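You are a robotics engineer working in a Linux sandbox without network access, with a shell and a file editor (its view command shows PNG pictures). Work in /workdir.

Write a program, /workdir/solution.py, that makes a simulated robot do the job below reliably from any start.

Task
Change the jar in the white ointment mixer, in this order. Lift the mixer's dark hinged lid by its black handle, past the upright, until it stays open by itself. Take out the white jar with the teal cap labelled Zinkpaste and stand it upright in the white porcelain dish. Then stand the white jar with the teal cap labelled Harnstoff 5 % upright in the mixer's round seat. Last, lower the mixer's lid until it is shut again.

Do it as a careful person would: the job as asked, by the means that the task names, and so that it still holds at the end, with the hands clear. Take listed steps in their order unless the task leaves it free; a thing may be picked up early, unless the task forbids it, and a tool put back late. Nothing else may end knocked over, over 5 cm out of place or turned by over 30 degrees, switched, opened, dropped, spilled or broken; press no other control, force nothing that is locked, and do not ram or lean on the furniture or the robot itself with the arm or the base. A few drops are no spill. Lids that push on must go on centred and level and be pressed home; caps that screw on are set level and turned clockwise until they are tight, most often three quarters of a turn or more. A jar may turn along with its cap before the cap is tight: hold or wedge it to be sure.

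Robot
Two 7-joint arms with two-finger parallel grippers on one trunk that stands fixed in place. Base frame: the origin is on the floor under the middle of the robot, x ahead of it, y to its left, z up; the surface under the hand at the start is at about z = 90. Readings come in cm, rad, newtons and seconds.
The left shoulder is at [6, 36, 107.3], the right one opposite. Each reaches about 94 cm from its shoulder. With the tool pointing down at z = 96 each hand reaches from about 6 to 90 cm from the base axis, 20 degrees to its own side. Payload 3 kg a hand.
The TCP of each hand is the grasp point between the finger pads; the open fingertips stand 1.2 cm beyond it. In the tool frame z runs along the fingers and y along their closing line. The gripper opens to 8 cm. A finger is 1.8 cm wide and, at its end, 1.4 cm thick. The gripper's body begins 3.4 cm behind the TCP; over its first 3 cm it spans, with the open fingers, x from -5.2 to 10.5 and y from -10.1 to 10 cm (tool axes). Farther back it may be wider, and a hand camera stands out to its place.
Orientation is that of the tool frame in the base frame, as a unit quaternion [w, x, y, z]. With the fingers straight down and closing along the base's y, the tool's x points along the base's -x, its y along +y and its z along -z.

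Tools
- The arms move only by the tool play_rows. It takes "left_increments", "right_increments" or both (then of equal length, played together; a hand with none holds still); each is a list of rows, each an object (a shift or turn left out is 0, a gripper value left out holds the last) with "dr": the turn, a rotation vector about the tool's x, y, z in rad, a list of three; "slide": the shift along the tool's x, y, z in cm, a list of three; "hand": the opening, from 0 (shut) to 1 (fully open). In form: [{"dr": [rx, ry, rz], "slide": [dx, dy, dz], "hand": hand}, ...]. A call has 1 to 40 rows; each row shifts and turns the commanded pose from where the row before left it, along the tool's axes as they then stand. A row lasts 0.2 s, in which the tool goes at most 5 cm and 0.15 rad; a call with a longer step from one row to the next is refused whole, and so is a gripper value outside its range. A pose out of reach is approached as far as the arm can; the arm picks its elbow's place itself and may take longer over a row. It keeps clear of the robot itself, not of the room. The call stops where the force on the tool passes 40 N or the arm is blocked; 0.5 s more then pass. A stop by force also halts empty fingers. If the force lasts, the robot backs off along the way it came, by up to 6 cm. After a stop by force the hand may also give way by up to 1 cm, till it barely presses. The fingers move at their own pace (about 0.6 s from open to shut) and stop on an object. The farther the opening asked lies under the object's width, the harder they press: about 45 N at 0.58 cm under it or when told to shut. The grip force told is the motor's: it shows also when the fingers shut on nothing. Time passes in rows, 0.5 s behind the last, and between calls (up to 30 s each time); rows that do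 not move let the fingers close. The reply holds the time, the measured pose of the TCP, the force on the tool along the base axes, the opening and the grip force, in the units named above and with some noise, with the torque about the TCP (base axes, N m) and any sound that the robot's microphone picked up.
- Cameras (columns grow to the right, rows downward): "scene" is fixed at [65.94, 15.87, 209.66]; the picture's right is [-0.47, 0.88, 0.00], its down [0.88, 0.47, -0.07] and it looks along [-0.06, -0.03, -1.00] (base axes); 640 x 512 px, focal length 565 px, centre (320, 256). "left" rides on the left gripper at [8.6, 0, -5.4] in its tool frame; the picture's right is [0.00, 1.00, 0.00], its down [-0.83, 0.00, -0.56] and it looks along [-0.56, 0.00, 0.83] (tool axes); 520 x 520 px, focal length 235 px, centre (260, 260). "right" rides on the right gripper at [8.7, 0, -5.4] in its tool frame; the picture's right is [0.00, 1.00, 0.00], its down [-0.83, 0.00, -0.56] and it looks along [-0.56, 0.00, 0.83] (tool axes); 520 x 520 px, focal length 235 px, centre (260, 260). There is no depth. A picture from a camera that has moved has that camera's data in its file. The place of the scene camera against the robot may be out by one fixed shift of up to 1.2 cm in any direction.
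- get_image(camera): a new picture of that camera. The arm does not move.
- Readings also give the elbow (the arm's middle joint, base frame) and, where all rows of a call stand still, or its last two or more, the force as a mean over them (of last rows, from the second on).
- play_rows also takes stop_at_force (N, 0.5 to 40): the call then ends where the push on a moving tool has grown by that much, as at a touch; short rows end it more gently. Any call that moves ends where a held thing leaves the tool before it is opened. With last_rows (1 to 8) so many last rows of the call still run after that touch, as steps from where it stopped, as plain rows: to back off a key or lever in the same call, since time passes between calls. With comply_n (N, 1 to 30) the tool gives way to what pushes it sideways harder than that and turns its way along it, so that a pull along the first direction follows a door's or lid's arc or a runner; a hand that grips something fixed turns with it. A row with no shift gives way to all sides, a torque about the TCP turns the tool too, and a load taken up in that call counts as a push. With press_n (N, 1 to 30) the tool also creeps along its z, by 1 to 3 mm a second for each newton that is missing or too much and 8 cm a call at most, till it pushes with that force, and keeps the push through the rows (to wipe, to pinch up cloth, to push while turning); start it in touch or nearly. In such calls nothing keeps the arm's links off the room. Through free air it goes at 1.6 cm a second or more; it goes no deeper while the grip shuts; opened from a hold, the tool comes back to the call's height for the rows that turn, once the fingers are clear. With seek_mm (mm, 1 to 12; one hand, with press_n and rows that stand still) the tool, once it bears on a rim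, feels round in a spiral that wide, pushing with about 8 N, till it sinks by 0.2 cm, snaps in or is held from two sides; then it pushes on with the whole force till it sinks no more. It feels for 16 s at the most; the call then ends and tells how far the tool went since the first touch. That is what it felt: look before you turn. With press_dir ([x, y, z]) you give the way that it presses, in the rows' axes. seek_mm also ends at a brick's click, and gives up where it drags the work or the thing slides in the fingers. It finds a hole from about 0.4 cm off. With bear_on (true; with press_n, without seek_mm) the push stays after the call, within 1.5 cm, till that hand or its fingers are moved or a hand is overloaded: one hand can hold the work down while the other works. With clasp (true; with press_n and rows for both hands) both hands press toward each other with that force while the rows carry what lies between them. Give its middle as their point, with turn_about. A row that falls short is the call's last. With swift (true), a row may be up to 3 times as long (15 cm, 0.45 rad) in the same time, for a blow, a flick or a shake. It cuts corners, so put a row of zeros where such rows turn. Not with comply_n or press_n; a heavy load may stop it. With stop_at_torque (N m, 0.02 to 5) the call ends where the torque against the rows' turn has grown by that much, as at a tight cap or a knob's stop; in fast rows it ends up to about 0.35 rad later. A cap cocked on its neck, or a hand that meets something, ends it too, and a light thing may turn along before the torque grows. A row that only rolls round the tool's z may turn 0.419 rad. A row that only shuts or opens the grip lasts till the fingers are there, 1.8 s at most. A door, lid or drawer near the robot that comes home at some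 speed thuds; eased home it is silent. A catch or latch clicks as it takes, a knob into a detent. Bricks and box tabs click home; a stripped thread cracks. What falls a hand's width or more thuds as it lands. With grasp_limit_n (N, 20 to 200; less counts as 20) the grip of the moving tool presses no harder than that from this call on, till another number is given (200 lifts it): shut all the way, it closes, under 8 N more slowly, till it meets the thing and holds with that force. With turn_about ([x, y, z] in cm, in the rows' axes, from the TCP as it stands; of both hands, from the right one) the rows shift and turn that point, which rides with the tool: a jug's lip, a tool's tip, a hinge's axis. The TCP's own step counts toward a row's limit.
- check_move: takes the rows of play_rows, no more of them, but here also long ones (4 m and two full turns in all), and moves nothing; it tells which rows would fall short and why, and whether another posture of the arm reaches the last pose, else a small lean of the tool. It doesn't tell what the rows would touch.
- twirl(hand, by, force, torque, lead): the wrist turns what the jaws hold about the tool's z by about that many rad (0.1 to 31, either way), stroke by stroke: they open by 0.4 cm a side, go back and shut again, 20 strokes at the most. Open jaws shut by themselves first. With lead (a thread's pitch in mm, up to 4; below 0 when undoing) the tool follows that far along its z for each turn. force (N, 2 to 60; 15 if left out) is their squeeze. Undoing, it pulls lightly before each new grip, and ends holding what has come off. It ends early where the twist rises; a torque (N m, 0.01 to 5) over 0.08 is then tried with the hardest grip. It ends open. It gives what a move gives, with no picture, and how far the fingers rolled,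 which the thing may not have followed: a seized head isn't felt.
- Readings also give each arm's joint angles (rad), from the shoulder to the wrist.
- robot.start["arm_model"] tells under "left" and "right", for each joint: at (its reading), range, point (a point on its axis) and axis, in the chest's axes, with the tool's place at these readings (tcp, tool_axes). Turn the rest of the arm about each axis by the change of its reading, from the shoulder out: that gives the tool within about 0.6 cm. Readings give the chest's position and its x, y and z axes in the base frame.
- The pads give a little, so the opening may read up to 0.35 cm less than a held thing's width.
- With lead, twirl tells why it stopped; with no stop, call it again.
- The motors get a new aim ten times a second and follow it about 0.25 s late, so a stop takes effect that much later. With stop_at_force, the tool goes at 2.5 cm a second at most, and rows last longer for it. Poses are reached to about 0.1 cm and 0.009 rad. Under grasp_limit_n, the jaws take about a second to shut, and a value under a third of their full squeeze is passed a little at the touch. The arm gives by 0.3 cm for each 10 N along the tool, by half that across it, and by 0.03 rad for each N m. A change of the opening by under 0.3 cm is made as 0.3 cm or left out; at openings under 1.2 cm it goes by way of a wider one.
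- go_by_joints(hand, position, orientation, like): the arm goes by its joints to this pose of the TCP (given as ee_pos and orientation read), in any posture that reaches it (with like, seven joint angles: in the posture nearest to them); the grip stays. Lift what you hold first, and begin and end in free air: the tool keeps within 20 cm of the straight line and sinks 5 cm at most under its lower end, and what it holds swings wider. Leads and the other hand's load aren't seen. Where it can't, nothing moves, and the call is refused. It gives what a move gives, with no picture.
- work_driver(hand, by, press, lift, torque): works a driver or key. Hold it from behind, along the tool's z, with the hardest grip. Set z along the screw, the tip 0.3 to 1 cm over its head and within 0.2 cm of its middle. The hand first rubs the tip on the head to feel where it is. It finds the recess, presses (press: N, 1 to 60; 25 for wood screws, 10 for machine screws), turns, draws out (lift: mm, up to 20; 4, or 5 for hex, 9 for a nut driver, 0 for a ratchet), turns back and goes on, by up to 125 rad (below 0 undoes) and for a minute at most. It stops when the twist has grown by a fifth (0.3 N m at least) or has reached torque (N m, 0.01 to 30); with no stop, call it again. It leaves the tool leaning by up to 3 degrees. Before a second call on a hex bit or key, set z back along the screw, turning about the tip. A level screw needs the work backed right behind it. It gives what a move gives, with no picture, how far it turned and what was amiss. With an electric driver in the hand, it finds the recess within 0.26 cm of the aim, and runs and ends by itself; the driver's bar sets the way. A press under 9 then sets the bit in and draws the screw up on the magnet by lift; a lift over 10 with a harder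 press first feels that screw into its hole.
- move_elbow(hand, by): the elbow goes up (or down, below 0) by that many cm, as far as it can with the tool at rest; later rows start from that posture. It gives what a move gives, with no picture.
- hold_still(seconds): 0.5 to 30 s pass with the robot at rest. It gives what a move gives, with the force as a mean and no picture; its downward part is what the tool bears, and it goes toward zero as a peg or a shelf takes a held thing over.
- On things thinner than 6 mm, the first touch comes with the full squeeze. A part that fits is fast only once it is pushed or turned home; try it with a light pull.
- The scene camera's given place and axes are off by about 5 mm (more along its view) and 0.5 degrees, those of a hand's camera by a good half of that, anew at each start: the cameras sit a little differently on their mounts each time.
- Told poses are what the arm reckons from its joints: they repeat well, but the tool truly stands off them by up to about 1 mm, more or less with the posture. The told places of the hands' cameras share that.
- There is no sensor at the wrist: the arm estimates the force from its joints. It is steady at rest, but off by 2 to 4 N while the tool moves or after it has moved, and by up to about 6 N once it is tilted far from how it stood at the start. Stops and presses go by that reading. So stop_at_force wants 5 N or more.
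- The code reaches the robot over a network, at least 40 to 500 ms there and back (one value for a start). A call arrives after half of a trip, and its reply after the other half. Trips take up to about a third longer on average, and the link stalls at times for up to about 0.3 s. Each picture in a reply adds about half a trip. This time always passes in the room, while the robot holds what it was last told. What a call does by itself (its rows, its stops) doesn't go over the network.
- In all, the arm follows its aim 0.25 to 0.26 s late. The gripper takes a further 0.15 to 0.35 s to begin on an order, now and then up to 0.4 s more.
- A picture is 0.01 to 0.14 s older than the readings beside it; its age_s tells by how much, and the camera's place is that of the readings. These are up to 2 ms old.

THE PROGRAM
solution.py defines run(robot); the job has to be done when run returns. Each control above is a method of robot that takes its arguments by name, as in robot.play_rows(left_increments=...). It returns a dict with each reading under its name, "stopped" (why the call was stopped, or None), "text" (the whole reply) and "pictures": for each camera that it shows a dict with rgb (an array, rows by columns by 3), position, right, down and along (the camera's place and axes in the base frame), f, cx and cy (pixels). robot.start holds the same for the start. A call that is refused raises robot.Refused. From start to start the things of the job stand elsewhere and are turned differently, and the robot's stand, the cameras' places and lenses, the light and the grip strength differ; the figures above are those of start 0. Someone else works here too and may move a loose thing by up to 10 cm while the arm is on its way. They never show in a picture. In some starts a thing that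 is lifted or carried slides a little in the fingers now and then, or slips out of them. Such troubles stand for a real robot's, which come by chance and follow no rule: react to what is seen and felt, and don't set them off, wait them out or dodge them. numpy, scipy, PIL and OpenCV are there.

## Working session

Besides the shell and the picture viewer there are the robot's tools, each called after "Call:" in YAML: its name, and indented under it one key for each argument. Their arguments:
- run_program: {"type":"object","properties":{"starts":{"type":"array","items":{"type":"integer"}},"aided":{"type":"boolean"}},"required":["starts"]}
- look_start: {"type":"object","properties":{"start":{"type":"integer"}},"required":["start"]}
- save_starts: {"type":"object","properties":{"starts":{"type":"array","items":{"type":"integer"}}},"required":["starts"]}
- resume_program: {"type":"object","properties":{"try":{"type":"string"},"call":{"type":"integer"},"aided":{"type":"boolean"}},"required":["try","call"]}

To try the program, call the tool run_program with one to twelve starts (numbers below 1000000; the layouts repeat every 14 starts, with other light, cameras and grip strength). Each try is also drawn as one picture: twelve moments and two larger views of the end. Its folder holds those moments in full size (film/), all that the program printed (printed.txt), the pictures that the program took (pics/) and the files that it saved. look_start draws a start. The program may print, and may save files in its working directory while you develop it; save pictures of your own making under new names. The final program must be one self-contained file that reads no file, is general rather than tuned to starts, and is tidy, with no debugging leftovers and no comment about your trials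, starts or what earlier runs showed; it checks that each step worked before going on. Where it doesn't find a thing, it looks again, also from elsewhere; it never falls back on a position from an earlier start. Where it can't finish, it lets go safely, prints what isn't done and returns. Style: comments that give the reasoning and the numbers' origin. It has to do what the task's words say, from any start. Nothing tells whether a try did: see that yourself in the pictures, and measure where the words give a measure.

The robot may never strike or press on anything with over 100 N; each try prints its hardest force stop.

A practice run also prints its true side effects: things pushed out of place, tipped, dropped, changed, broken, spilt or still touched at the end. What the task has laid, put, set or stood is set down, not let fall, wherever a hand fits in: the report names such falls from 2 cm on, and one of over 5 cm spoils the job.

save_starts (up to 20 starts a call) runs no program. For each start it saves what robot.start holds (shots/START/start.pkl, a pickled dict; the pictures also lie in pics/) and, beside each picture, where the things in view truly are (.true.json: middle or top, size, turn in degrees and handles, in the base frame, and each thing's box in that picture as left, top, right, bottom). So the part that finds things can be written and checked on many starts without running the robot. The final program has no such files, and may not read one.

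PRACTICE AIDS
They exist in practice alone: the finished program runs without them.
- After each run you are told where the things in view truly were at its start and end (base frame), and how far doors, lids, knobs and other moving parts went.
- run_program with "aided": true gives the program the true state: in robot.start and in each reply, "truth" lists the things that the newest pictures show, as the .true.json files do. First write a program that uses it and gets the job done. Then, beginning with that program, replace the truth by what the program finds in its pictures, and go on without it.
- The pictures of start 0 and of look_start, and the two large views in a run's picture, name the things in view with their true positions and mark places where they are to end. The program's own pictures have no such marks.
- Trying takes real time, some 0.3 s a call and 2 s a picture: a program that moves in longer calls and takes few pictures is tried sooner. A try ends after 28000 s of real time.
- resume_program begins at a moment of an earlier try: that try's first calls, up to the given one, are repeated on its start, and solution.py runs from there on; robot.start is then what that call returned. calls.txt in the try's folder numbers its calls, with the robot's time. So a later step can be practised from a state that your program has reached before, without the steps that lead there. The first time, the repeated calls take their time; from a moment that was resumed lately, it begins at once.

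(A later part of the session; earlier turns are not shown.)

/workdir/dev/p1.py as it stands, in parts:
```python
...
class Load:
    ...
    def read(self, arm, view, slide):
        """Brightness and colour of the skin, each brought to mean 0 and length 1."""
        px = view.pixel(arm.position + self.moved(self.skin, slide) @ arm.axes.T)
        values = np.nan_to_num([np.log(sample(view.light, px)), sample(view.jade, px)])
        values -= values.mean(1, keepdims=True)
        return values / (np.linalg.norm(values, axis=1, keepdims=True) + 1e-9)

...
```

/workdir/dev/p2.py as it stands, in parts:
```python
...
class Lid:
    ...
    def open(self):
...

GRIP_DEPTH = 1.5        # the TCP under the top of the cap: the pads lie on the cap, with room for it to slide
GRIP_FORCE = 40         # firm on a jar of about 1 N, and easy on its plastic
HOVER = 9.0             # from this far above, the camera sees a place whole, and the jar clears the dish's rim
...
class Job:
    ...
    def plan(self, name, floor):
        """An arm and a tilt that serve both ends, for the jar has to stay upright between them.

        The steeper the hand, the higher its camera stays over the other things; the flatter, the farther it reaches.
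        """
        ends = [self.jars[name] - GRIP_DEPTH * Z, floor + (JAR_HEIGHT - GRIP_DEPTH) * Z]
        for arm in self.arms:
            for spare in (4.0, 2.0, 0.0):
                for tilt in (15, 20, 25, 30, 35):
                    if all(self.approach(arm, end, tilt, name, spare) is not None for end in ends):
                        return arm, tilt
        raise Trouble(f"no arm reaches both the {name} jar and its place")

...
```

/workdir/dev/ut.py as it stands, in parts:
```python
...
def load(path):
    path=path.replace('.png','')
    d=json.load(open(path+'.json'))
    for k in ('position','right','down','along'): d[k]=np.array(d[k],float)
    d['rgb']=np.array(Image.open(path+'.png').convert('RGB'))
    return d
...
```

View /workdir/pics/a.png

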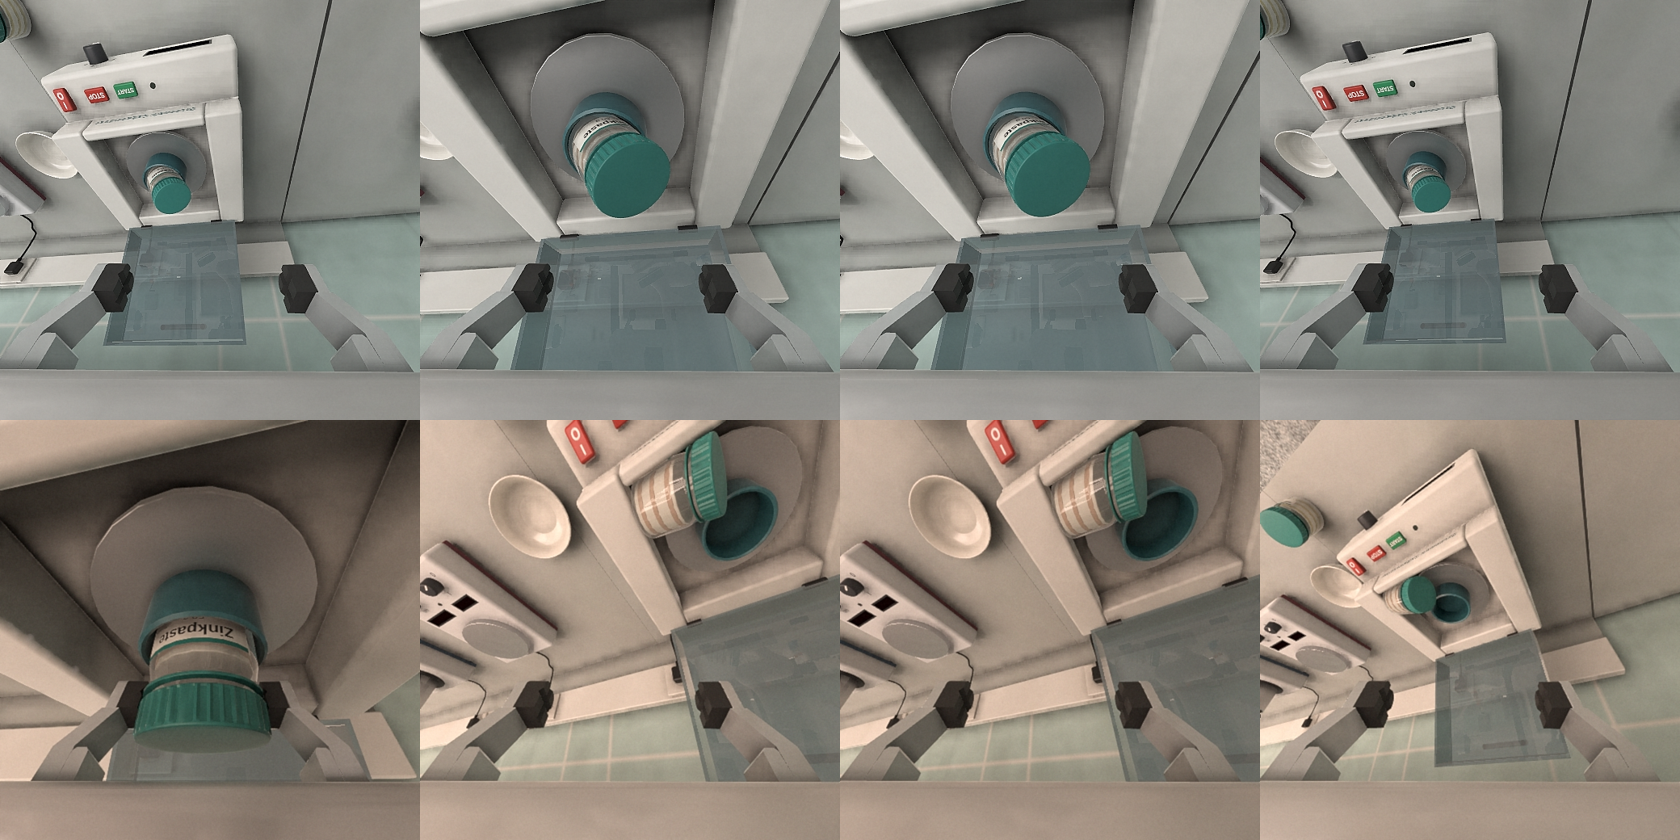

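```bash
cd /workdir; cat dev/ut.py dev/t2.py dev/rep.sh dev/mk.sh; for s in 58 61 62 63; do echo == $s; grep -n -B14 -A6 "left the tool" runs/015_start$s/log.txt | cut -c1-220; done; ls runs/015_start58 runs/015_start58/*
```

```text
import numpy as np, json, cv2
from PIL import Image, ImageDraw
def load(path):
    path=path.replace('.png','')
    d=json.load(open(path+'.json'))
    for k in ('position','right','down','along'): d[k]=np.array(d[k],float)
    d['rgb']=np.array(Image.open(path+'.png').convert('RGB'))
    return d
def ray(p,u,v):
    d=p['along']+p['right']*(u-p['cx'])/p['f']+p['down']*(v-p['cy'])/p['f']; return d/np.linalg.norm(d)
def hit(p,u,v,ax,val):
    d=ray(p,u,v); return p['position']+d*(val-p['position'][ax])/d[ax]
def proj(p,X):
    d=np.asarray(X,float)-p['position']; z=d@p['along']
    return np.stack([p['cx']+p['f']*(d@p['right'])/z,p['cy']+p['f']*(d@p['down'])/z],-1)
def tri(obs):
    A=np.zeros((3,3));b=np.zeros(3)
    for p,u,v in obs:
        d=ray(p,u,v);M=np.eye(3)-np.outer(d,d);A+=M;b+=M@p['position']
    return np.linalg.solve(A,b)
def zoom(p,box,k=4,grid=10):
    im=Image.fromarray(p['rgb'] if isinstance(p,dict) else p).crop(box).resize(((box[2]-box[0])*k,(box[3]-box[1])*k),Image.BICUBIC)
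    d=ImageDraw.Draw(im)
    if grid:
        for x in range((box[0]//grid+1)*grid,box[2],grid):
            d.line([((x-box[0])*k,0),((x-box[0])*k,6)],fill='yellow')
            if x%(2*grid)==0: d.text(((x-box[0])*k-8,8),str(x),fill='yellow')
        for y in range((box[1]//grid+1)*grid,box[3],grid):
            d.line([(0,(y-box[1])*k),(6,(y-box[1])*k)],fill='yellow')
            if y%(2*grid)==0: d.text((8,(y-box[1])*k-5),str(y),fill='yellow')
    return im
def sheet(ims,cols,out):
    ims=[Image.fromarray(i) if isinstance(i,np.ndarray) else i for i in ims]
    w=max(i.width for i in ims); h=max(i.height for i in ims)
    im=Image.new('RGB',(w*cols,h*((len(ims)+cols-1)//cols)))
    for j,x in enumerate(ims): im.paste(x,((j%cols)*w,(j//cols)*h))
    im.save(out)
import pickle,glob
def shot(i):
    d=pickle.load(open(f'/workdir/shots/{i}/start.pkl','rb'))
    T={}
    for c in ('scene','left','right'):
        for t in json.load(open(f'/workdir/shots/{i}/pics/000_{c}.true.json'))['things']: T.setdefault(t['name'],t)
    return d,T
def drawfit(outs,x,box=None,k=3):
    v=outs[0].view
    if box is None:
        P=np.vstack([o.view.pixel(o.body(x)) for o in outs if o.view is v]); lo=P.min(0)-15; hi=P.max(0)+15
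        box=(int(max(lo[0],0)),int(max(lo[1],0)),int(min(hi[0],v.rgb.shape[1])),int(min(hi[1],v.rgb.shape[0])))
        k=max(1,int(500/max(box[2]-box[0],box[3]-box[1])))
    im=zoom(v.rgb,box,k,0); d=ImageDraw.Draw(im)
    for o in outs:
        if o.view is not v: continue
        m=o.points(x); r=o.residual(x)
        for q,w,s,rr in zip(m,o.weight,o.seen,r):
            a,b=(q+0.5-box[:2])*k
            d.ellipse([a-1,b-1,a+1,b+1],fill='blue' if not s else 'lime' if w>0.5 and abs(rr)<1.5 else 'red')
    return im
import sys; sys.path.insert(0,'/workdir/dev')
from ut import *
import p1
from p1 import *
np.set_printoptions(precision=2,suppress=True,linewidth=200)
def toolpose(p):
    R=np.column_stack([p['right'],p['down'],p['along']])@CAMERA_AXES.T
    u,_,v=np.linalg.svd(R); R=u@v
    return p['position']-R@CAMERA_AT,R
def views(run,cam='left'):
    fs=sorted(glob.glob(f'/workdir/runs/{run}/pics/*_{cam}.png')); p=load(fs[0]); g=white_gains(p['rgb']); m=find_mount(p,g)
    V={}
    for f in fs:
        p=load(f); v=View(p,g,m); v.rgb=p['rgb']; v.tcp,v.tool=toolpose(p); V[int(f.split('/')[-1][:3])]=v
    return V
if __name__=='__main__':
    V=views('014_start54')
    print({k:np.round(v.tcp[2],1) for k,v in V.items()})
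    K=list(V)
    sheet([zoom(V[K[i]].rgb,(130,120,390,440),2,0) for i in (7,8,9,10,16,17,18,19)],4,'/workdir/pics/a.png')
#!/bin/bash
# rep.sh runprefix : one digest line per try
cd /workdir; for d in runs/$1_*; do echo "== $d $(grep -c . $d/calls.txt) calls"; grep -E '^(angle|plan|pick|touch_down|put|stands_at|find_again|follow |guide|follow_dish.*False|take_handle.*False)' $d/log.txt | sed -E 's/^angle \(\) -> /A/; s/^plan.*-> \((left|right) ([0-9]+)\)/plan:\1\2/; s/^pick.*-> /pick:/; s/^touch_down.*-> /td:/; s/^put.*-> /put:/; s/^stands_at.*-> /st:/; s/^follow_dish.*/DISHMOVED/; s/^find_again.*\] (the.*)\) ->/FIND \1/; s/^guide.*/guide/; s/^follow  -> ([0-9.]+) \[ *(-?0\.[012][0-9]*) +(-?0\.[012][0-9]*) +(-?0\.[0-3][0-9]*) *\]/m\1/; s/True/T/; s/False/FALSE/' | tr '\n' ' '; echo; done
#!/bin/bash
cd /workdir/dev; cat "$@" > /workdir/solution.py
== 58
26-    t39 l [ 88.53  25.04 129.82] w 0.0 F [1.8, -0.9, -1.3] q6 0.688 
27-lift (-0.71 92.00) -> None 
28-    t42 l [ 62.53  24.96 132.44] w 0.0 F [1.7, -1.0, -1.1] q6 0.744 
29-angle () -> 99.71 
30-plan (old [69.69 -3.25 90.73]) -> (left 15) 
31-    t46 l [ 71.51  25.16 116.74] w 7.99 F [2.0, -4.1, -0.5] q6 1.031 
32-fit_cap ([ 71.51  25.08 109.25]) -> ([ 71.53  24.98 109.3 ] 0.97) 
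33-    t47 l [ 71.43  24.9  111.55] w 7.99 F [0.7, -2.1, 0.2] q6 0.904 
34-fit_cap ([ 71.53  24.98 109.3 ]) -> ([ 71.52  24.98 109.3 ] 1.00) 
35-    t49 l [ 71.55  24.99 107.8 ] w 7.99 F [2.9, -3.0, -0.9] q6 0.82 
36-fit_cap ([ 71.52  24.98 109.3 ]) -> ([ 71.45  24.99 109.3 ] 0.59) 
37-cap_is_at (left [ 71.52  24.98 109.3 ]) -> True 
38-    t51 l [ 71.55  24.99 107.83] w 5.91 F [2.8, -3.1, -0.7] q6 0.82 
39-pick (left old 15) -> True 
40:    t54 l [ 71.23  18.82 114.52] w 0.0 F [1.6, -1.6, 0.9] q6 0.995 stopped in row 6 (left hand): the held thing left the tool; the commanded pose is now the measured one
41-    t55 l [ 71.2   18.87 114.54] w 7.99 F [1.5, -1.8, 0.7] q6 0.993 
42-    t57 l [ 71.21  18.88 123.53] w 7.99 F [1.3, -1.0, -2.5] q6 1.225 
43-put (left old . .) -> True 
44-fit_cap ([69.69 -3.25 98.26] 0.50) -> ([69.69 -3.25 98.26] 0.00) 
45-stands_at (left old [69.69 -3.25 90.73] 1.50) -> False 
46-fit_cap ([ 70.71  26.64 109.25]) -> ([ 71.5   27.05 109.26] 0.38) 
== 61
26-    t38 l [ 88.28  29.88 130.  ] w 0.0 F [0.8, -0.4, 2.2] q6 0.616 
27-lift (-0.09 92.00) -> None 
28-    t41 l [ 62.52  30.09 132.51] w 0.0 F [0.7, 0.1, 0.9] q6 0.74 
29-angle () -> 100.38 
30-plan (old [68.49 -0.04 90.66]) -> (left 15) 
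31-    t44 l [ 71.42  29.97 116.72] w 7.99 F [-0.4, 1.5, 2.1] q6 1.019 
32-fit_cap ([ 71.45  29.96 109.19]) -> ([ 71.53  30.02 109.23] 0.97) 
33-    t46 l [ 71.56  30.06 111.43] w 7.99 F [0.4, 1.4, 3.4] q6 0.902 
34-fit_cap ([ 71.53  30.02 109.23]) -> ([ 71.51  30.01 109.25] 1.00) 
35-    t48 l [ 71.57  30.03 107.82] w 7.99 F [0.2, -0.8, 5.2] q6 0.806 
36-fit_cap ([ 71.51  30.01 109.25]) -> ([ 71.45  30.01 109.29] 0.56) 
37-cap_is_at (left [ 71.51  30.01 109.25]) -> True 
38-    t50 l [ 71.47  29.99 107.85] w 5.98 F [1.3, -0.9, 7.4] q6 0.803 
39-pick (left old 15) -> True 
40:    t52 l [ 71.31  28.01 114.39] w 2.11 F [0.7, 0.0, 1.6] q6 0.96 stopped in row 4 (left hand): the held thing left the tool; the commanded pose is now the measured one
41-    t54 l [ 71.29  27.99 114.41] w 7.99 F [1.1, 0.5, 1.2] q6 0.96 
42-    t56 l [ 71.25  27.98 123.41] w 7.99 F [1.0, -0.4, 0.8] q6 1.187 
43-put (left old . .) -> True 
44-fit_cap ([68.49 -0.04 98.19] 0.50) -> ([68.49 -0.04 98.19] 0.00) 
45-stands_at (left old [68.49 -0.04 90.66] 1.50) -> False 
46-fit_cap ([ 70.72  30.06 109.19]) -> ([ 71.7   30.02 109.23] 0.92) 
== 62
26-    t40 l [ 88.29  25.07 130.13] w 0.0 F [2.8, 1.1, -1.2] q6 0.679 
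27-lift (-0.21 92.00) -> None 
28-    t42 l [ 62.44  25.12 132.42] w 0.0 F [2.4, 1.0, 0.6] q6 0.744 
29-angle () -> 99.65 
30-plan (old [69.66 -4.86 90.73]) -> (left 15) 
31-    t45 l [ 71.51  24.91 116.71] w 7.97 F [1.5, -0.4, 0.9] q6 1.037 
32-fit_cap ([ 71.49  25.02 109.25]) -> ([ 71.55  24.93 109.31] 0.97) 
33-    t46 l [ 71.56  24.97 111.63] w 7.97 F [1.3, 2.2, 1.3] q6 0.911 
34-fit_cap ([ 71.55  24.93 109.31]) -> ([ 71.52  24.93 109.32] 0.97) 
35-    t49 l [ 71.45  24.99 107.78] w 7.97 F [1.7, 1.2, 1.3] q6 0.82 
36-fit_cap ([ 71.52  24.93 109.32]) -> ([ 71.43  24.97 109.35] 0.56) 
37-cap_is_at (left [ 71.52  24.93 109.32]) -> True 
38-    t51 l [ 71.46  25.   107.75] w 5.91 F [0.9, 0.7, 0.7] q6 0.822 
39-pick (left old 15) -> True 
40:    t53 l [ 71.46  24.09 114.57] w 1.73 F [2.6, -0.7, -1.8] q6 0.983 stopped in row 4 (left hand): the held thing left the tool; the commanded pose is now the measured one
41-    t54 l [ 71.45  24.08 114.55] w 7.99 F [1.9, -0.1, -1.5] q6 0.983 
42-    t56 l [ 71.45  24.12 123.6 ] w 7.99 F [1.7, 2.0, -1.6] q6 1.211 
43-put (left old . .) -> True 
44-fit_cap ([69.66 -4.86 98.26] 0.50) -> ([72.38 -6.4  98.45] 0.15) 
45-stands_at (left old [69.66 -4.86 90.73] 1.50) -> False 
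46-fit_cap ([ 70.66  25.08 109.25]) -> ([ 71.6   24.97 109.3 ] 0.91) 
== 63
26-    t42 l [ 88.42  24.75 129.84] w 0.0 F [-2.3, -3.9, 0.2] q6 0.665 
27-lift (-0.22 92.00) -> None 
28-    t44 l [ 62.46  24.88 132.36] w 0.0 F [-2.2, -3.8, 2.7] q6 0.742 
29-angle () -> 101.14 
30-plan (old [60.97 -0.45 90.69]) -> (left 15) 
31-    t48 l [ 71.56  24.95 116.67] w 7.99 F [0.9, -3.2, 1.5] q6 1.038 
32-fit_cap ([ 71.49  24.87 109.21]) -> ([ 71.54  24.97 109.24] 0.97) 
33-    t49 l [ 71.48  24.93 111.5 ] w 7.99 F [0.8, -0.3, 2.4] q6 0.899 
34-fit_cap ([ 71.54  24.97 109.24]) -> ([ 71.53  24.97 109.24] 0.96) 
35-    t52 l [ 71.48  25.05 107.79] w 7.99 F [0.8, -1.5, 1.0] q6 0.812 
36-fit_cap ([ 71.53  24.97 109.24]) -> ([ 71.5   24.96 109.29] 0.58) 
37-cap_is_at (left [ 71.53  24.97 109.24]) -> True 
38-    t54 l [ 71.49  25.04 107.82] w 5.92 F [0.7, -2.2, 0.7] q6 0.819 
39-pick (left old 15) -> True 
40:    t58 l [ 66.8   13.7  114.39] w 0.0 F [0.2, -2.3, 1.8] q6 0.965 stopped in row 9 (left hand): the held thing left the tool; the commanded pose is now the measured one
41-    t59 l [ 66.8   13.71 114.4 ] w 7.96 F [0.1, -2.3, 2.0] q6 0.963 
42-    t61 l [ 66.86  13.75 123.38] w 7.96 F [0.2, -2.9, 1.0] q6 1.192 
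43-put (left old . .) -> True 
44-fit_cap ([60.97 -0.45 98.22] 0.50) -> ([60.97 -0.45 98.22] 0.00) 
45-stands_at (left old [60.97 -0.45 90.69] 1.50) -> False 
46-fit_cap ([ 67.05  23.31 109.21]) -> ([ 66.48  23.81 109.21] 0.08) 
runs/015_start58/calls.txt
runs/015_start58/film.png
runs/015_start58/log.txt
runs/015_start58/printed.txt
runs/015_start58/solution.py

runs/015_start58:
calls.txt
film
film.png
log.txt
pics
printed.txt
solution.py

runs/015_start58/film:
00_0s.png
01_12s.png
02_18s.png
03_36s.png
04_47s.png
05_58s.png
06_65s.png
07_74s.png
08_83s.png
09_96s.png
10_104s.png
11_115s.png

runs/015_start58/pics:
000_left.json
000_left.png
000_right.json
000_right.png
000_scene.json
000_scene.png
003_left.json
003_left.png
006_left.json
006_left.png
008_left.json
008_left.png
010_left.json
010_left.png
023_left.json
023_left.png
025_left.json
025_left.png
028_left.json
028_left.png
030_left.json
030_left.png
032_left.json
032_left.png
037_left.json
037_left.png
038_left.json
038_left.png
039_right.json
039_right.png
040_scene.json
040_scene.png
042_left.json
042_left.png
044_left.json
044_left.png
047_left.json
047_left.png
049_left.json
049_left.png
051_left.json
051_left.png
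052_right.json
052_right.png
053_scene.json
053_scene.png
055_left.json
055_left.png
057_left.json
057_left.png
060_left.json
060_left.png
063_left.json
063_left.png
065_left.json
065_left.png
066_right.json
066_right.png
067_scene.json
067_scene.png
069_left.json
069_left.png
071_left.json
071_left.png
074_left.json
074_left.png
076_left.json
076_left.png
078_left.json
078_left.png
079_right.json
079_right.png
080_scene.json
080_scene.png
082_left.json
082_left.png
084_left.json
084_left.png
087_left.json
087_left.png
089_left.json
089_left.png
```

```bash
cd /workdir; dev/rep.sh 015; for s in 58 61 63; do echo == $s; cat runs/015_start$s/printed.txt; sed -n 28,36p runs/015_start$s/calls.txt | cut -c1-250; done
```

```text
== runs/015_start58 80 calls
A-0.71  A99.71  plan:left15  pick:T  put:T  st:FALSE  FIND the old jar [ 71.75  26.9  109.26]  plan:left15  pick:FALSE  FIND the old jar [ 71.8   26.86 109.27]  plan:left15  pick:FALSE  FIND the old jar [ 71.79  26.84 109.27]  plan:left15  pick:FALSE  
== runs/015_start59 73 calls
A0.06  A100.11  plan:left15  pick:T  m0.03 m0.05 td:T  follow  -> 0.04 [-0.04  0.    0.02] put:T  st:T  plan:left15  pick:T  follow  -> 0.01 [-0.04  0.    0.05] m0.01 td:T  follow  -> 0.02 [-0.05 -0.    0.02] put:T  st:T  A99.74  guide A71.31  A0.32  
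== runs/015_start60 73 calls
A-0.22  A101.04  plan:left15  pick:T  m0.02 follow  -> 0.04 [ 0.   -0.04 -0.02] td:T  follow  -> 0.03 [-0.04  0.01 -0.  ] put:T  st:T  plan:left15  pick:T  m0.02 m0.04 td:T  follow  -> 0.03 [-0.04  0.04  0.  ] put:T  st:T  A101.07  guide A69.87  A0.19  
== runs/015_start61 86 calls
A-0.09  A100.38  plan:left15  pick:T  put:T  st:FALSE  FIND the old jar [ 71.7   30.02 109.23]  plan:left15  pick:T  m0.02 m0.02 td:T  follow  -> 0.03 [ 0.02  0.   -0.  ] put:T  st:T  plan:left15  pick:T  follow  -> 0.01 [-0.01 -0.    0.03] follow  -> 0.01 [-0.06 -0.    0.1 ] td:T  m0.02 put:T  st:T  A100.34  guide A70.13  A-0.06  
== runs/015_start62 86 calls
A-0.21  A99.65  plan:left15  pick:T  put:T  st:FALSE  FIND the old jar [ 71.6   24.97 109.3 ]  plan:left15  pick:T  follow  -> 0.02 [-0.01  0.   -0.02] follow  -> 0.03 [-0.    0.04 -0.04] td:T  m0.03 put:T  st:T  plan:left15  pick:T  m0.02 m0.02 td:T  m0.02 put:T  st:T  A99.65  guide A70.95  A-0.30  
== runs/015_start63 44 calls
A-0.22  A101.14  plan:left15  pick:T  put:T  st:FALSE  
== runs/015_start64 73 calls
A-0.16  A100.09  plan:left30  pick:T  follow  -> 0.03 [-0.    0.06 -0.03] m0.04 td:T  m0.03 put:T  st:T  plan:left15  pick:T  m0.02 m0.02 td:T  m0.03 put:T  st:T  A99.48  guide A71.53  A-0.15  
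== runs/015_start65 73 calls
A-0.18  A100.12  plan:left15  pick:T  m0.03 m0.03 td:T  m0.02 put:T  st:T  plan:left15  pick:T  m0.01 follow  -> 0.01 [-0.    0.    0.03] td:T  follow  -> 0.02 [-0.    0.01  0.03] put:T  st:T  A100.08  guide A70.79  A-0.06  
== runs/015_start66 82 calls
A-0.03  A84.65  guide A100.09  plan:left15  pick:T  m0.05 m0.05 td:T  m0.03 put:T  st:T  plan:left15  pick:T  m0.01 m0.01 td:T  m0.03 put:T  st:T  A100.01  guide A71.67  A0.01  
== runs/015_start67 73 calls
A0.01  A99.68  plan:left15  pick:T  follow  -> 0.03 [-0.02  0.05  0.  ] follow  -> 0.03 [-0.02  0.04 -0.  ] td:T  follow  -> 0.05 [ 0.03 -0.    0.01] put:T  st:T  plan:left15  pick:T  m0.01 follow  -> 0.01 [-0.04  0.    0.03] td:T  m0.02 put:T  st:T  A99.80  guide A71.28  A-0.68  
== 58
t54 [ 71.23  18.82 114.52] stopped in row 6 (left hand): the held thing left the tool; the commanded pose is now the measured o
Stopped: the old jar is nowhere to be seen. Not done: stand the Zinkpaste jar in the dish; stand the Harnstoff jar in the seat; shut the lid.
28 57.0 s play_rows
29 57.1 s get_image
30 57.3 s get_image
31 57.6 s get_image
32 57.8 s get_image
33 59.6 s play_rows
34 59.7 s get_image
35 61.7 s play_rows
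36 61.8 s get_image
== 61
t52 [ 71.31  28.01 114.39] stopped in row 4 (left hand): the held thing left the tool; the commanded pose is now the measured o
The jar is changed and the lid is shut.
28 55.6 s play_rows
29 55.7 s get_image
30 55.9 s get_image
31 57.3 s play_rows
32 57.5 s get_image
33 58.5 s play_rows
34 58.6 s get_image
35 60.9 s play_rows
36 61.0 s get_image
== 63
t58 [ 66.8   13.7  114.39] stopped in row 9 (left hand): the held thing left the tool; the commanded pose is now the measured o
Stopped: the old jar is nowhere to be seen. Not done: stand the Zinkpaste jar in the dish; stand the Harnstoff jar in the seat; shut the lid.
28 61.0 s play_rows
29 61.3 s get_image
30 61.7 s get_image
31 62.2 s get_image
32 62.6 s get_image
33 64.4 s play_rows
34 64.7 s get_image
35 66.8 s play_rows
36 67.1 s get_image
```

View /workdir/runs/015_start63/film.png

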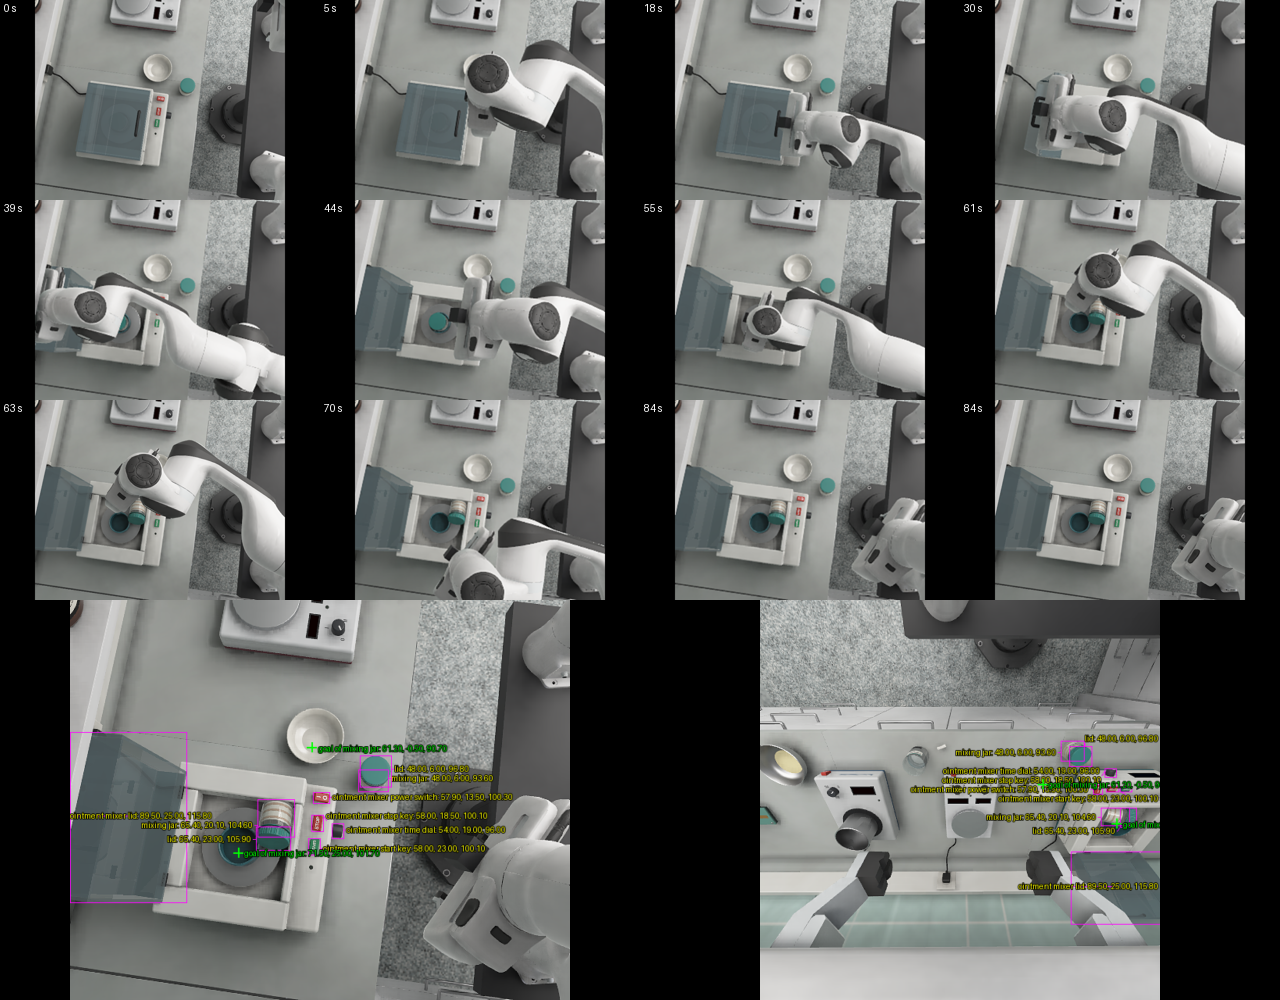

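```bash
cd /workdir/dev; sed -e 's/^GRIP_DEPTH = 1.5 /GRIP_DEPTH = 2.1 /; s/^GRIP_FORCE = 40 /GRIP_FORCE = 200/' p2.py > x2.py; grep -n "^GRIP" x2.py; ./mk.sh p1.py x2.py p3.py
```

```text
217:GRIP_DEPTH = 2.1        # the TCP under the top of the cap: the pads lie on the cap, with room for it to slide
218:GRIP_FORCE = 200        # firm on a jar of about 1 N, and easy on its plastic
```

Call:
run_program:
  starts: [58,61,62,63]

```text
start 58: the program ran to its end; ended at 142 s after 73 calls; force stops 0; side effects: none; picture: runs/016_start58/film.png
truly, at the start (base frame, cm): ointment mixer lid middle [72.3, 25.0, 109.6], turned to -0.0 degrees (shut 0.0, open 100.0); catch dish top [69.8, -3.5, 90.7], turned -176.0 degrees; mixing jar middle [48.0, 6.0, 93.6], turned -90.0 degrees; lid middle [48.0, 6.0, 96.8], turned -90.0 degrees
truly, at the end (base frame, cm): ointment mixer lid middle [72.3, 25.0, 109.6], turned to -0.0 degrees (shut 0.0, open 100.0); mixing jar middle [69.6, -3.4, 94.3], turned -113.0 degrees; catch dish top [69.8, -3.5, 90.7], turned -176.0 degrees; ointment mixer start key middle [58.0, 23.0, 100.1], slid to -0.0 (shut 0.0, open 0.2)
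truly, parts that move: ointment mixer lid turns from 0 (shut) to 100 (open) degrees: -0 at the start, -0 to 100 on the way, -0 at the end; ointment mixer stop key slides from 0 (shut) to 2 (open) mm: -0 at the start, -0 to -0 on the way, -0 at the end; ointment mixer start key slides from 0 (shut) to 2 (open) mm: -0 at the start, -0 to -0 on the way, -0 at the end; ointment mixer power switch turns from -12 (shut) to 12 (open) degrees: -12 at the start, -12 to -12 on the way, -12 at the end; ointment mixer time dial turns from 0 (shut) to 180 (open) degrees: 0 at the start, 0 to 0 on the way, 0 at the end; making bench first unit first drawer slides from 0 (shut) to 430 (open) mm: 0 at the start, 0 to 0 on the way, 0 at the end; mixer cup turns from 0 (shut) to 360 (open) degrees: -0 at the start, -0 to 0.3 on the way, 0.3 at the end; hotplate stirrer heat dial turns from 0 (shut) to 240 (open) degrees: 0 at the start, 0 to 0 on the way, 0 at the end
The jar is changed and the lid is shut.

start 61: the program ran to its end; ended at 140 s after 73 calls; force stops 0; side effects: none; picture: runs/016_start61/film.png
truly, at the start (base frame, cm): ointment mixer lid middle [72.3, 30.0, 109.6], turned to -0.0 degrees (shut 0.0, open 100.0); catch dish top [68.8, -0.1, 90.7], turned -134.0 degrees; mixing jar middle [48.0, 11.0, 93.6], turned -90.0 degrees; lid middle [48.0, 11.0, 96.8], turned -90.0 degrees
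truly, at the end (base frame, cm): ointment mixer lid middle [72.3, 30.0, 109.6], turned to -0.0 degrees (shut 0.0, open 100.0); mixing jar middle [68.6, -0.1, 94.3], turned -113.0 degrees; catch dish top [68.8, -0.1, 90.7], turned -134.0 degrees; ointment mixer start key middle [58.0, 28.0, 100.1], slid to -0.0 (shut 0.0, open 0.2); ointment mixer stop key middle [58.0, 23.5, 100.1], slid to -0.0 (shut 0.0, open 0.2)
truly, parts that move: ointment mixer lid turns from 0 (shut) to 100 (open) degrees: -0 at the start, -0 to 100 on the way, -0 at the end; ointment mixer stop key slides from 0 (shut) to 2 (open) mm: -0 at the start, -0 to -0 on the way, -0 at the end; ointment mixer start key slides from 0 (shut) to 2 (open) mm: -0 at the start, -0 to -0 on the way, -0 at the end; ointment mixer power switch turns from -12 (shut) to 12 (open) degrees: -12 at the start, -12 to -12 on the way, -12 at the end; ointment mixer time dial turns from 0 (shut) to 180 (open) degrees: 0 at the start, 0 to 0 on the way, 0 at the end; making bench first unit first drawer slides from 0 (shut) to 430 (open) mm: 0 at the start, 0 to 0 on the way, 0 at the end; mixer cup turns from 0 (shut) to 360 (open) degrees: 0 at the start, 0 to 0.2 on the way, 0.2 at the end; hotplate stirrer heat dial turns from 0 (shut) to 240 (open) degrees: 0 at the start, 0 to 0 on the way, 0 at the end
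The jar is changed and the lid is shut.

start 62: the program ran to its end; ended at 144 s after 73 calls; force stops 0; side effects: none; picture: runs/016_start62/film.png
truly, at the start (base frame, cm): ointment mixer lid middle [72.3, 25.0, 109.6], turned to -0.0 degrees (shut 0.0, open 100.0); catch dish top [69.7, -5.0, 90.7], turned 132.0 degrees; mixing jar middle [48.0, 6.0, 93.6], turned -90.0 degrees
truly, at the end (base frame, cm): ointment mixer lid middle [72.3, 25.0, 109.6], turned to -0.0 degrees (shut 0.0, open 100.0); mixing jar middle [69.6, -5.0, 94.3], turned -113.0 degrees; catch dish top [69.7, -5.0, 90.7], turned 132.0 degrees; ointment mixer start key middle [58.0, 23.0, 100.1], slid to -0.0 (shut 0.0, open 0.2)
truly, parts that move: ointment mixer lid turns from 0 (shut) to 100 (open) degrees: -0 at the start, -0 to 100 on the way, -0 at the end; ointment mixer stop key slides from 0 (shut) to 2 (open) mm: -0 at the start, -0 to -0 on the way, -0 at the end; ointment mixer start key slides from 0 (shut) to 2 (open) mm: -0 at the start, -0 to -0 on the way, -0 at the end; ointment mixer power switch turns from -12 (shut) to 12 (open) degrees: -12 at the start, -12 to -12 on the way, -12 at the end; ointment mixer time dial turns from 0 (shut) to 180 (open) degrees: 0 at the start, 0 to 0 on the way, 0 at the end; making bench first unit first drawer slides from 0 (shut) to 430 (open) mm: 0 at the start, 0 to 0 on the way, 0 at the end; mixer cup turns from 0 (shut) to 360 (open) degrees: 0 at the start, 0 to 0 on the way, -0 at the end; hotplate stirrer heat dial turns from 0 (shut) to 240 (open) degrees: 0 at the start, 0 to 0 on the way, 0 at the end
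The jar is changed and the lid is shut.

start 63: the program ran to its end; ended at 157 s after 73 calls; force stops 0; side effects: none; picture: runs/016_start63/film.png
truly, at the start (base frame, cm): ointment mixer lid middle [72.3, 25.0, 109.6], turned to -0.0 degrees (shut 0.0, open 100.0); catch dish top [61.2, -0.5, 90.7], turned -66.0 degrees; mixing jar middle [48.0, 6.0, 93.6], turned -90.0 degrees
truly, at the end (base frame, cm): ointment mixer lid middle [72.3, 25.0, 109.6], turned to -0.0 degrees (shut 0.0, open 100.0); mixing jar middle [60.9, -0.6, 94.3], turned -118.0 degrees; catch dish top [61.2, -0.5, 90.7], turned -66.0 degrees; ointment mixer start key middle [58.0, 23.0, 100.1], slid to -0.0 (shut 0.0, open 0.2)
truly, parts that move: ointment mixer lid turns from 0 (shut) to 100 (open) degrees: -0 at the start, -0 to 100 on the way, -0 at the end; ointment mixer stop key slides from 0 (shut) to 2 (open) mm: -0 at the start, -0 to -0 on the way, -0 at the end; ointment mixer start key slides from 0 (shut) to 2 (open) mm: -0 at the start, -0 to -0 on the way, -0 at the end; ointment mixer power switch turns from -12 (shut) to 12 (open) degrees: -12 at the start, -12 to -12 on the way, -12 at the end; ointment mixer time dial turns from 0 (shut) to 180 (open) degrees: 0 at the start, 0 to 0 on the way, 0 at the end; making bench first unit first drawer slides from 0 (shut) to 430 (open) mm: 0 at the start, 0 to 0 on the way, 0 at the end; mixer cup turns from 0 (shut) to 360 (open) degrees: -0 at the start, -0 to 0.1 on the way, 0.1 at the end; hotplate stirrer heat dial turns from 0 (shut) to 240 (open) degrees: 0 at the start, 0 to 0 on the way, 0 at the end
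The jar is changed and the lid is shut.
```

```bash
cd /workdir; dev/rep.sh 016; grep -A3 "^cap_is_at" runs/016_start58/log.txt | cut -c1-200; grep "^follow " runs/016_*/log.txt
```

```text
== runs/016_start58 73 calls
A-0.40  A99.76  plan:left15  pick:T  m0.03 m0.05 td:T  follow  -> 0.03 [-0.04 -0.   -0.01] put:T  st:T  plan:left15  pick:T  follow  -> 0.01 [ 0.   -0.03  0.  ] follow  -> 0.01 [-0.03  0.02  0.  ] td:T  follow  -> 0.01 [-0.03  0.02  0.  ] put:T  st:T  A99.23  guide A70.81  A-0.57  
== runs/016_start61 73 calls
A-0.07  A100.30  plan:left15  pick:T  follow  -> 0.02 [-0.03  0.   -0.02] m0.08 td:T  m0.09 put:T  st:T  plan:left15  pick:T  m0.01 m0.03 td:T  follow  -> 0.02 [ 0.   -0.01 -0.03] put:T  st:T  A100.48  guide A70.93  A-0.10  
== runs/016_start62 73 calls
A0.00  A99.68  plan:left15  pick:T  follow  -> 0.02 [-0.   -0.03 -0.02] follow  -> 0.02 [-0.06 -0.    0.03] td:T  m0.04 put:T  st:T  plan:left15  pick:T  m0.02 m0.06 td:T  m0.04 put:T  st:T  A99.58  guide A71.70  A-0.44  
== runs/016_start63 73 calls
A-0.04  A100.42  plan:left15  pick:T  m0.05 m0.07 td:T  m0.07 put:T  st:T  plan:left15  pick:T  follow  -> 0.01 [0.03 0.01 0.  ] follow  -> 0.02 [ 0.02  0.02 -0.  ] td:T  follow  -> 0.03 [ 0.07 -0.01 -0.  ] put:T  st:T  A100.40  guide A70.26  A-0.02  
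cap_is_at (left [ 71.53  24.96 109.3 ]) -> True 
    t50 l [ 71.58  25.02 107.23] w 5.86 F [2.7, -3.1, -1.9] q6 0.805 
pick (left old 15) -> True 
    t55 l [ 69.75  -3.31 105.24] w 5.86 F [1.4, -1.1, -1.5] q6 0.908 
--
cap_is_at (left [48.02  6.   97.51]) -> True 
    t74 l [48.08  6.03 95.31] w 5.75 F [2.3, -0.4, -1.1] q6 0.414 
pick (left new 15) -> True 
    t79 l [ 71.51  25.14 116.13] w 5.75 F [1.0, -3.6, -2.6] q6 1.018 
runs/016_start58/log.txt:follow  -> 0.03 [-0.04  0.09  0.03]
runs/016_start58/log.txt:follow  -> 0.05 [-0.13  0.05  0.05]
runs/016_start58/log.txt:follow  -> 0.03 [-0.04 -0.   -0.01]
runs/016_start58/log.txt:follow  -> 0.01 [ 0.   -0.03  0.  ]
runs/016_start58/log.txt:follow  -> 0.01 [-0.03  0.02  0.  ]
runs/016_start58/log.txt:follow  -> 0.01 [-0.03  0.02  0.  ]
runs/016_start61/log.txt:follow  -> 0.02 [-0.03  0.   -0.02]
runs/016_start61/log.txt:follow  -> 0.08 [ 0.06  0.12 -0.15]
runs/016_start61/log.txt:follow  -> 0.09 [ 0.03  0.09 -0.1 ]
runs/016_start61/log.txt:follow  -> 0.01 [ 0.04 -0.07  0.01]
runs/016_start61/log.txt:follow  -> 0.03 [ 0.01 -0.01 -0.06]
runs/016_start61/log.txt:follow  -> 0.02 [ 0.   -0.01 -0.03]
runs/016_start62/log.txt:follow  -> 0.02 [-0.   -0.03 -0.02]
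runs/016_start62/log.txt:follow  -> 0.02 [-0.06 -0.    0.03]
runs/016_start62/log.txt:follow  -> 0.04 [-0.03 -0.01  0.01]
runs/016_start62/log.txt:follow  -> 0.02 [ 0.03 -0.02 -0.03]
runs/016_start62/log.txt:follow  -> 0.06 [ 0.07 -0.01 -0.16]
runs/016_start62/log.txt:follow  -> 0.04 [ 0.07 -0.05 -0.11]
runs/016_start63/log.txt:follow  -> 0.05 [-0.1  -0.04 -0.02]
runs/016_start63/log.txt:follow  -> 0.07 [-0.03 -0.09 -0.09]
runs/016_start63/log.txt:follow  -> 0.07 [-0.07 -0.07 -0.06]
runs/016_start63/log.txt:follow  -> 0.01 [0.03 0.01 0.  ]
runs/016_start63/log.txt:follow  -> 0.02 [ 0.02  0.02 -0.  ]
runs/016_start63/log.txt:follow  -> 0.03 [ 0.07 -0.01 -0.  ]
```

```bash
cd /workdir/dev; sed -e 's/^GRIP_FORCE = 40 /GRIP_FORCE = 200/' p2.py > x2.py; grep -n "^GRIP" x2.py; ./mk.sh p1.py x2.py p3.py
```

```text
217:GRIP_DEPTH = 1.5        # the TCP under the top of the cap: the pads lie on the cap, with room for it to slide
218:GRIP_FORCE = 200        # firm on a jar of about 1 N, and easy on its plastic
```

Call:
run_program:
  starts: [58,62,63]

```text
start 58: the program ran to its end; ended at 140 s after 73 calls; force stops 0; side effects: none; picture: runs/017_start58/film.png
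truly, at the start (base frame, cm): ointment mixer lid middle [72.3, 25.0, 109.6], turned to -0.0 degrees (shut 0.0, open 100.0); catch dish top [69.8, -3.5, 90.7], turned -176.0 degrees; mixing jar middle [48.0, 6.0, 93.6], turned -90.0 degrees; lid middle [48.0, 6.0, 96.8], turned -90.0 degrees
truly, at the end (base frame, cm): ointment mixer lid middle [72.3, 25.0, 109.6], turned to -0.0 degrees (shut 0.0, open 100.0); mixing jar middle [69.7, -3.4, 94.3], turned -112.0 degrees; catch dish top [69.8, -3.5, 90.7], turned -176.0 degrees; ointment mixer start key middle [58.0, 23.0, 100.1], slid to -0.0 (shut 0.0, open 0.2)
truly, parts that move: ointment mixer lid turns from 0 (shut) to 100 (open) degrees: -0 at the start, -0 to 100 on the way, -0 at the end; ointment mixer stop key slides from 0 (shut) to 2 (open) mm: -0 at the start, -0 to -0 on the way, -0 at the end; ointment mixer start key slides from 0 (shut) to 2 (open) mm: -0 at the start, -0 to -0 on the way, -0 at the end; ointment mixer power switch turns from -12 (shut) to 12 (open) degrees: -12 at the start, -12 to -12 on the way, -12 at the end; ointment mixer time dial turns from 0 (shut) to 180 (open) degrees: 0 at the start, 0 to 0 on the way, 0 at the end; making bench first unit first drawer slides from 0 (shut) to 430 (open) mm: 0 at the start, 0 to 0 on the way, 0 at the end; mixer cup turns from 0 (shut) to 360 (open) degrees: 0 at the start, 0 to 0 on the way, -0 at the end; hotplate stirrer heat dial turns from 0 (shut) to 240 (open) degrees: 0 at the start, 0 to 0 on the way, 0 at the end
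The jar is changed and the lid is shut.

start 62: the program ran to its end; ended at 144 s after 73 calls; force stops 0; side effects: none; picture: runs/017_start62/film.png
truly, at the start (base frame, cm): ointment mixer lid middle [72.3, 25.0, 109.6], turned to -0.0 degrees (shut 0.0, open 100.0); catch dish top [69.7, -5.0, 90.7], turned 132.0 degrees; mixing jar middle [48.0, 6.0, 93.6], turned -90.0 degrees
truly, at the end (base frame, cm): ointment mixer lid middle [72.3, 25.0, 109.6], turned to -0.0 degrees (shut 0.0, open 100.0); mixing jar middle [69.7, -4.9, 94.3], turned -114.0 degrees; catch dish top [69.7, -5.0, 90.7], turned 132.0 degrees; ointment mixer start key middle [58.0, 23.0, 100.1], slid to -0.0 (shut 0.0, open 0.2)
truly, parts that move: ointment mixer lid turns from 0 (shut) to 100 (open) degrees: -0 at the start, -0 to 100 on the way, -0 at the end; ointment mixer stop key slides from 0 (shut) to 2 (open) mm: -0 at the start, -0 to -0 on the way, -0 at the end; ointment mixer start key slides from 0 (shut) to 2 (open) mm: -0 at the start, -0 to -0 on the way, -0 at the end; ointment mixer power switch turns from -12 (shut) to 12 (open) degrees: -12 at the start, -12 to -12 on the way, -12 at the end; ointment mixer time dial turns from 0 (shut) to 180 (open) degrees: 0 at the start, 0 to 0 on the way, 0 at the end; making bench first unit first drawer slides from 0 (shut) to 430 (open) mm: 0 at the start, 0 to 0 on the way, 0 at the end; mixer cup turns from 0 (shut) to 360 (open) degrees: -0 at the start, -0 to -0 on the way, -0 at the end; hotplate stirrer heat dial turns from 0 (shut) to 240 (open) degrees: 0 at the start, 0 to 0 on the way, 0 at the end
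The jar is changed and the lid is shut.

start 63: the program ran to its end; ended at 186 s after 100 calls; force stops 0; side effects: none; picture: runs/017_start63/film.png
truly, at the start (base frame, cm): ointment mixer lid middle [72.3, 25.0, 109.6], turned to -0.0 degrees (shut 0.0, open 100.0); catch dish top [61.2, -0.5, 90.7], turned -66.0 degrees; mixing jar middle [48.0, 6.0, 93.6], turned -90.0 degrees
truly, at the end (base frame, cm): ointment mixer lid middle [72.3, 25.0, 109.6], turned to -0.0 degrees (shut 0.0, open 100.0); mixing jar middle [61.1, -0.4, 94.3], turned -92.0 degrees; catch dish top [61.2, -0.5, 90.7], turned -66.0 degrees; ointment mixer start key middle [58.0, 23.0, 100.1], slid to -0.0 (shut 0.0, open 0.2)
truly, parts that move: ointment mixer lid turns from 0 (shut) to 100 (open) degrees: -0 at the start, -0 to 100 on the way, -0 at the end; ointment mixer stop key slides from 0 (shut) to 2 (open) mm: -0 at the start, -0 to -0 on the way, -0 at the end; ointment mixer start key slides from 0 (shut) to 2 (open) mm: -0 at the start, -0 to -0 on the way, -0 at the end; ointment mixer power switch turns from -12 (shut) to 12 (open) degrees: -12 at the start, -12 to -12 on the way, -12 at the end; ointment mixer time dial turns from 0 (shut) to 180 (open) degrees: 0 at the start, 0 to 0 on the way, 0 at the end; making bench first unit first drawer slides from 0 (shut) to 430 (open) mm: 0 at the start, 0 to 0 on the way, 0 at the end; mixer cup turns from 0 (shut) to 360 (open) degrees: 0 at the start, -0.1 to 0 on the way, -0.1 at the end; hotplate stirrer heat dial turns from 0 (shut) to 240 (open) degrees: 0 at the start, 0 to 0 on the way, 0 at the end
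t58 [ 70.99  23.73 114.4 ] stopped in row 4 (left hand): the held thing left the tool; the commanded pose is now the measured o
t98 [ 47.92   6.05 106.08] stopped in row 5 (left hand): the held thing left the tool; the commanded pose is now the measured o
The jar is changed and the lid is shut.
```

```bash
cd /workdir/dev; python3 - <<'E'
s=open('p2.py').read()
s=s.replace('GRIP_DEPTH = 1.5 ','GRIP_DEPTH = 2.1 ').replace('GRIP_FORCE = 40 ','GRIP_FORCE = 200')
s=s.replace("""                        return arm, tilt
""","""                        globals()['GRIP_DEPTH']=min(2.3,(3.05-2.98*np.sin(np.radians(tilt)))/np.cos(np.radians(tilt)))
                        return arm, tilt
""")
open('x2.py','w').write(s)
E
./mk.sh p1.py x2.py p3.py; python3 -c "
import pickle,json
d=pickle.load(open('/workdir/shots/0/start.pkl','rb'))
print(json.dumps(d['arm_model']['left']))
print(json.dumps(d['arm_model']['right']))
print([k for k in d])
"
```

```text
{"at": [0.08308, -0.45082, 0.08447, 1.59314, 0.04084, 1.99701, 0.17523], "range": [[-2.86234, 2.86234], [-1.72788, 1.72788], [-2.86234, 2.86234], [0.10472, 3.03687], [-2.86234, 2.86234], [-0.57596, 3.12414], [-3.64774, 2.07694]], "point": [[6.0, 36.0, 0.0], [6.0, 36.0, 0.0], [-7.72, 37.14, 28.44], [-0.41, 35.83, 32.02], [30.59, 29.98, 55.42], [30.59, 29.98, 55.42], [39.26, 28.44, 44.73]], "axis": [[0.0, 0.0, -1.0], [0.083, 0.9965, 0.0], [0.4342, -0.0362, -0.9001], [0.1585, 0.9867, 0.0368], [-0.8962, 0.1594, -0.4139], [0.1753, 0.9845, -0.0004], [-0.0005, 0.0005, 1.0]], "slides": [false, false, false, false, false, false, false], "tcp": [39.27, 28.43, 34.73], "tool_axes": [[-1.0, 0.0009, -0.0005], [0.0009, 1.0, -0.0005], [0.0005, -0.0005, -1.0]]}
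{"at": [0.57369, -0.17, 0.12392, 1.45787, 0.02199, 1.85145, 0.70407], "range": [[-2.86234, 2.86234], [-1.72788, 1.72788], [-2.86234, 2.86234], [0.10472, 3.03687], [-2.86234, 2.86234], [-0.57596, 3.12414], [-3.64774, 2.07694]], "point": [[6.0, -36.0, 0.0], [6.0, -36.0, 0.0], [1.51, -38.9, 31.14], [7.73, -33.66, 32.53], [34.04, -11.19, 51.12], [34.04, -11.19, 51.12], [40.76, -5.5, 40.43]], "axis": [[0.0, 0.0, 1.0], [-0.5428, 0.8399, 0.0], [-0.142, -0.0918, 0.9856], [-0.641, 0.7673, -0.0209], [0.7335, 0.6203, 0.2778], [-0.6458, 0.7635, 0.0002], [0.0005, 0.0007, -1.0]], "slides": [false, false, false, false, false, false, false], "tcp": [40.77, -5.49, 30.43], "tool_axes": [[-1.0, 0.002, -0.0005], [0.002, 1.0, 0.0007], [0.0005, 0.0007, -1.0]]}
['stopped', 'text', 'time', 'left_ee_pos', 'left_orientation', 'left_contact_force', 'left_ft_torque', 'left_width', 'left_gripper_force', 'left_joint angles', 'left_elbow', 'right_ee_pos', 'right_orientation', 'right_contact_force', 'right_ft_torque', 'right_width', 'right_gripper_force', 'right_joint angles', 'right_elbow', 'chest position', 'chest axes', 'pictures', 'arm_model']
```

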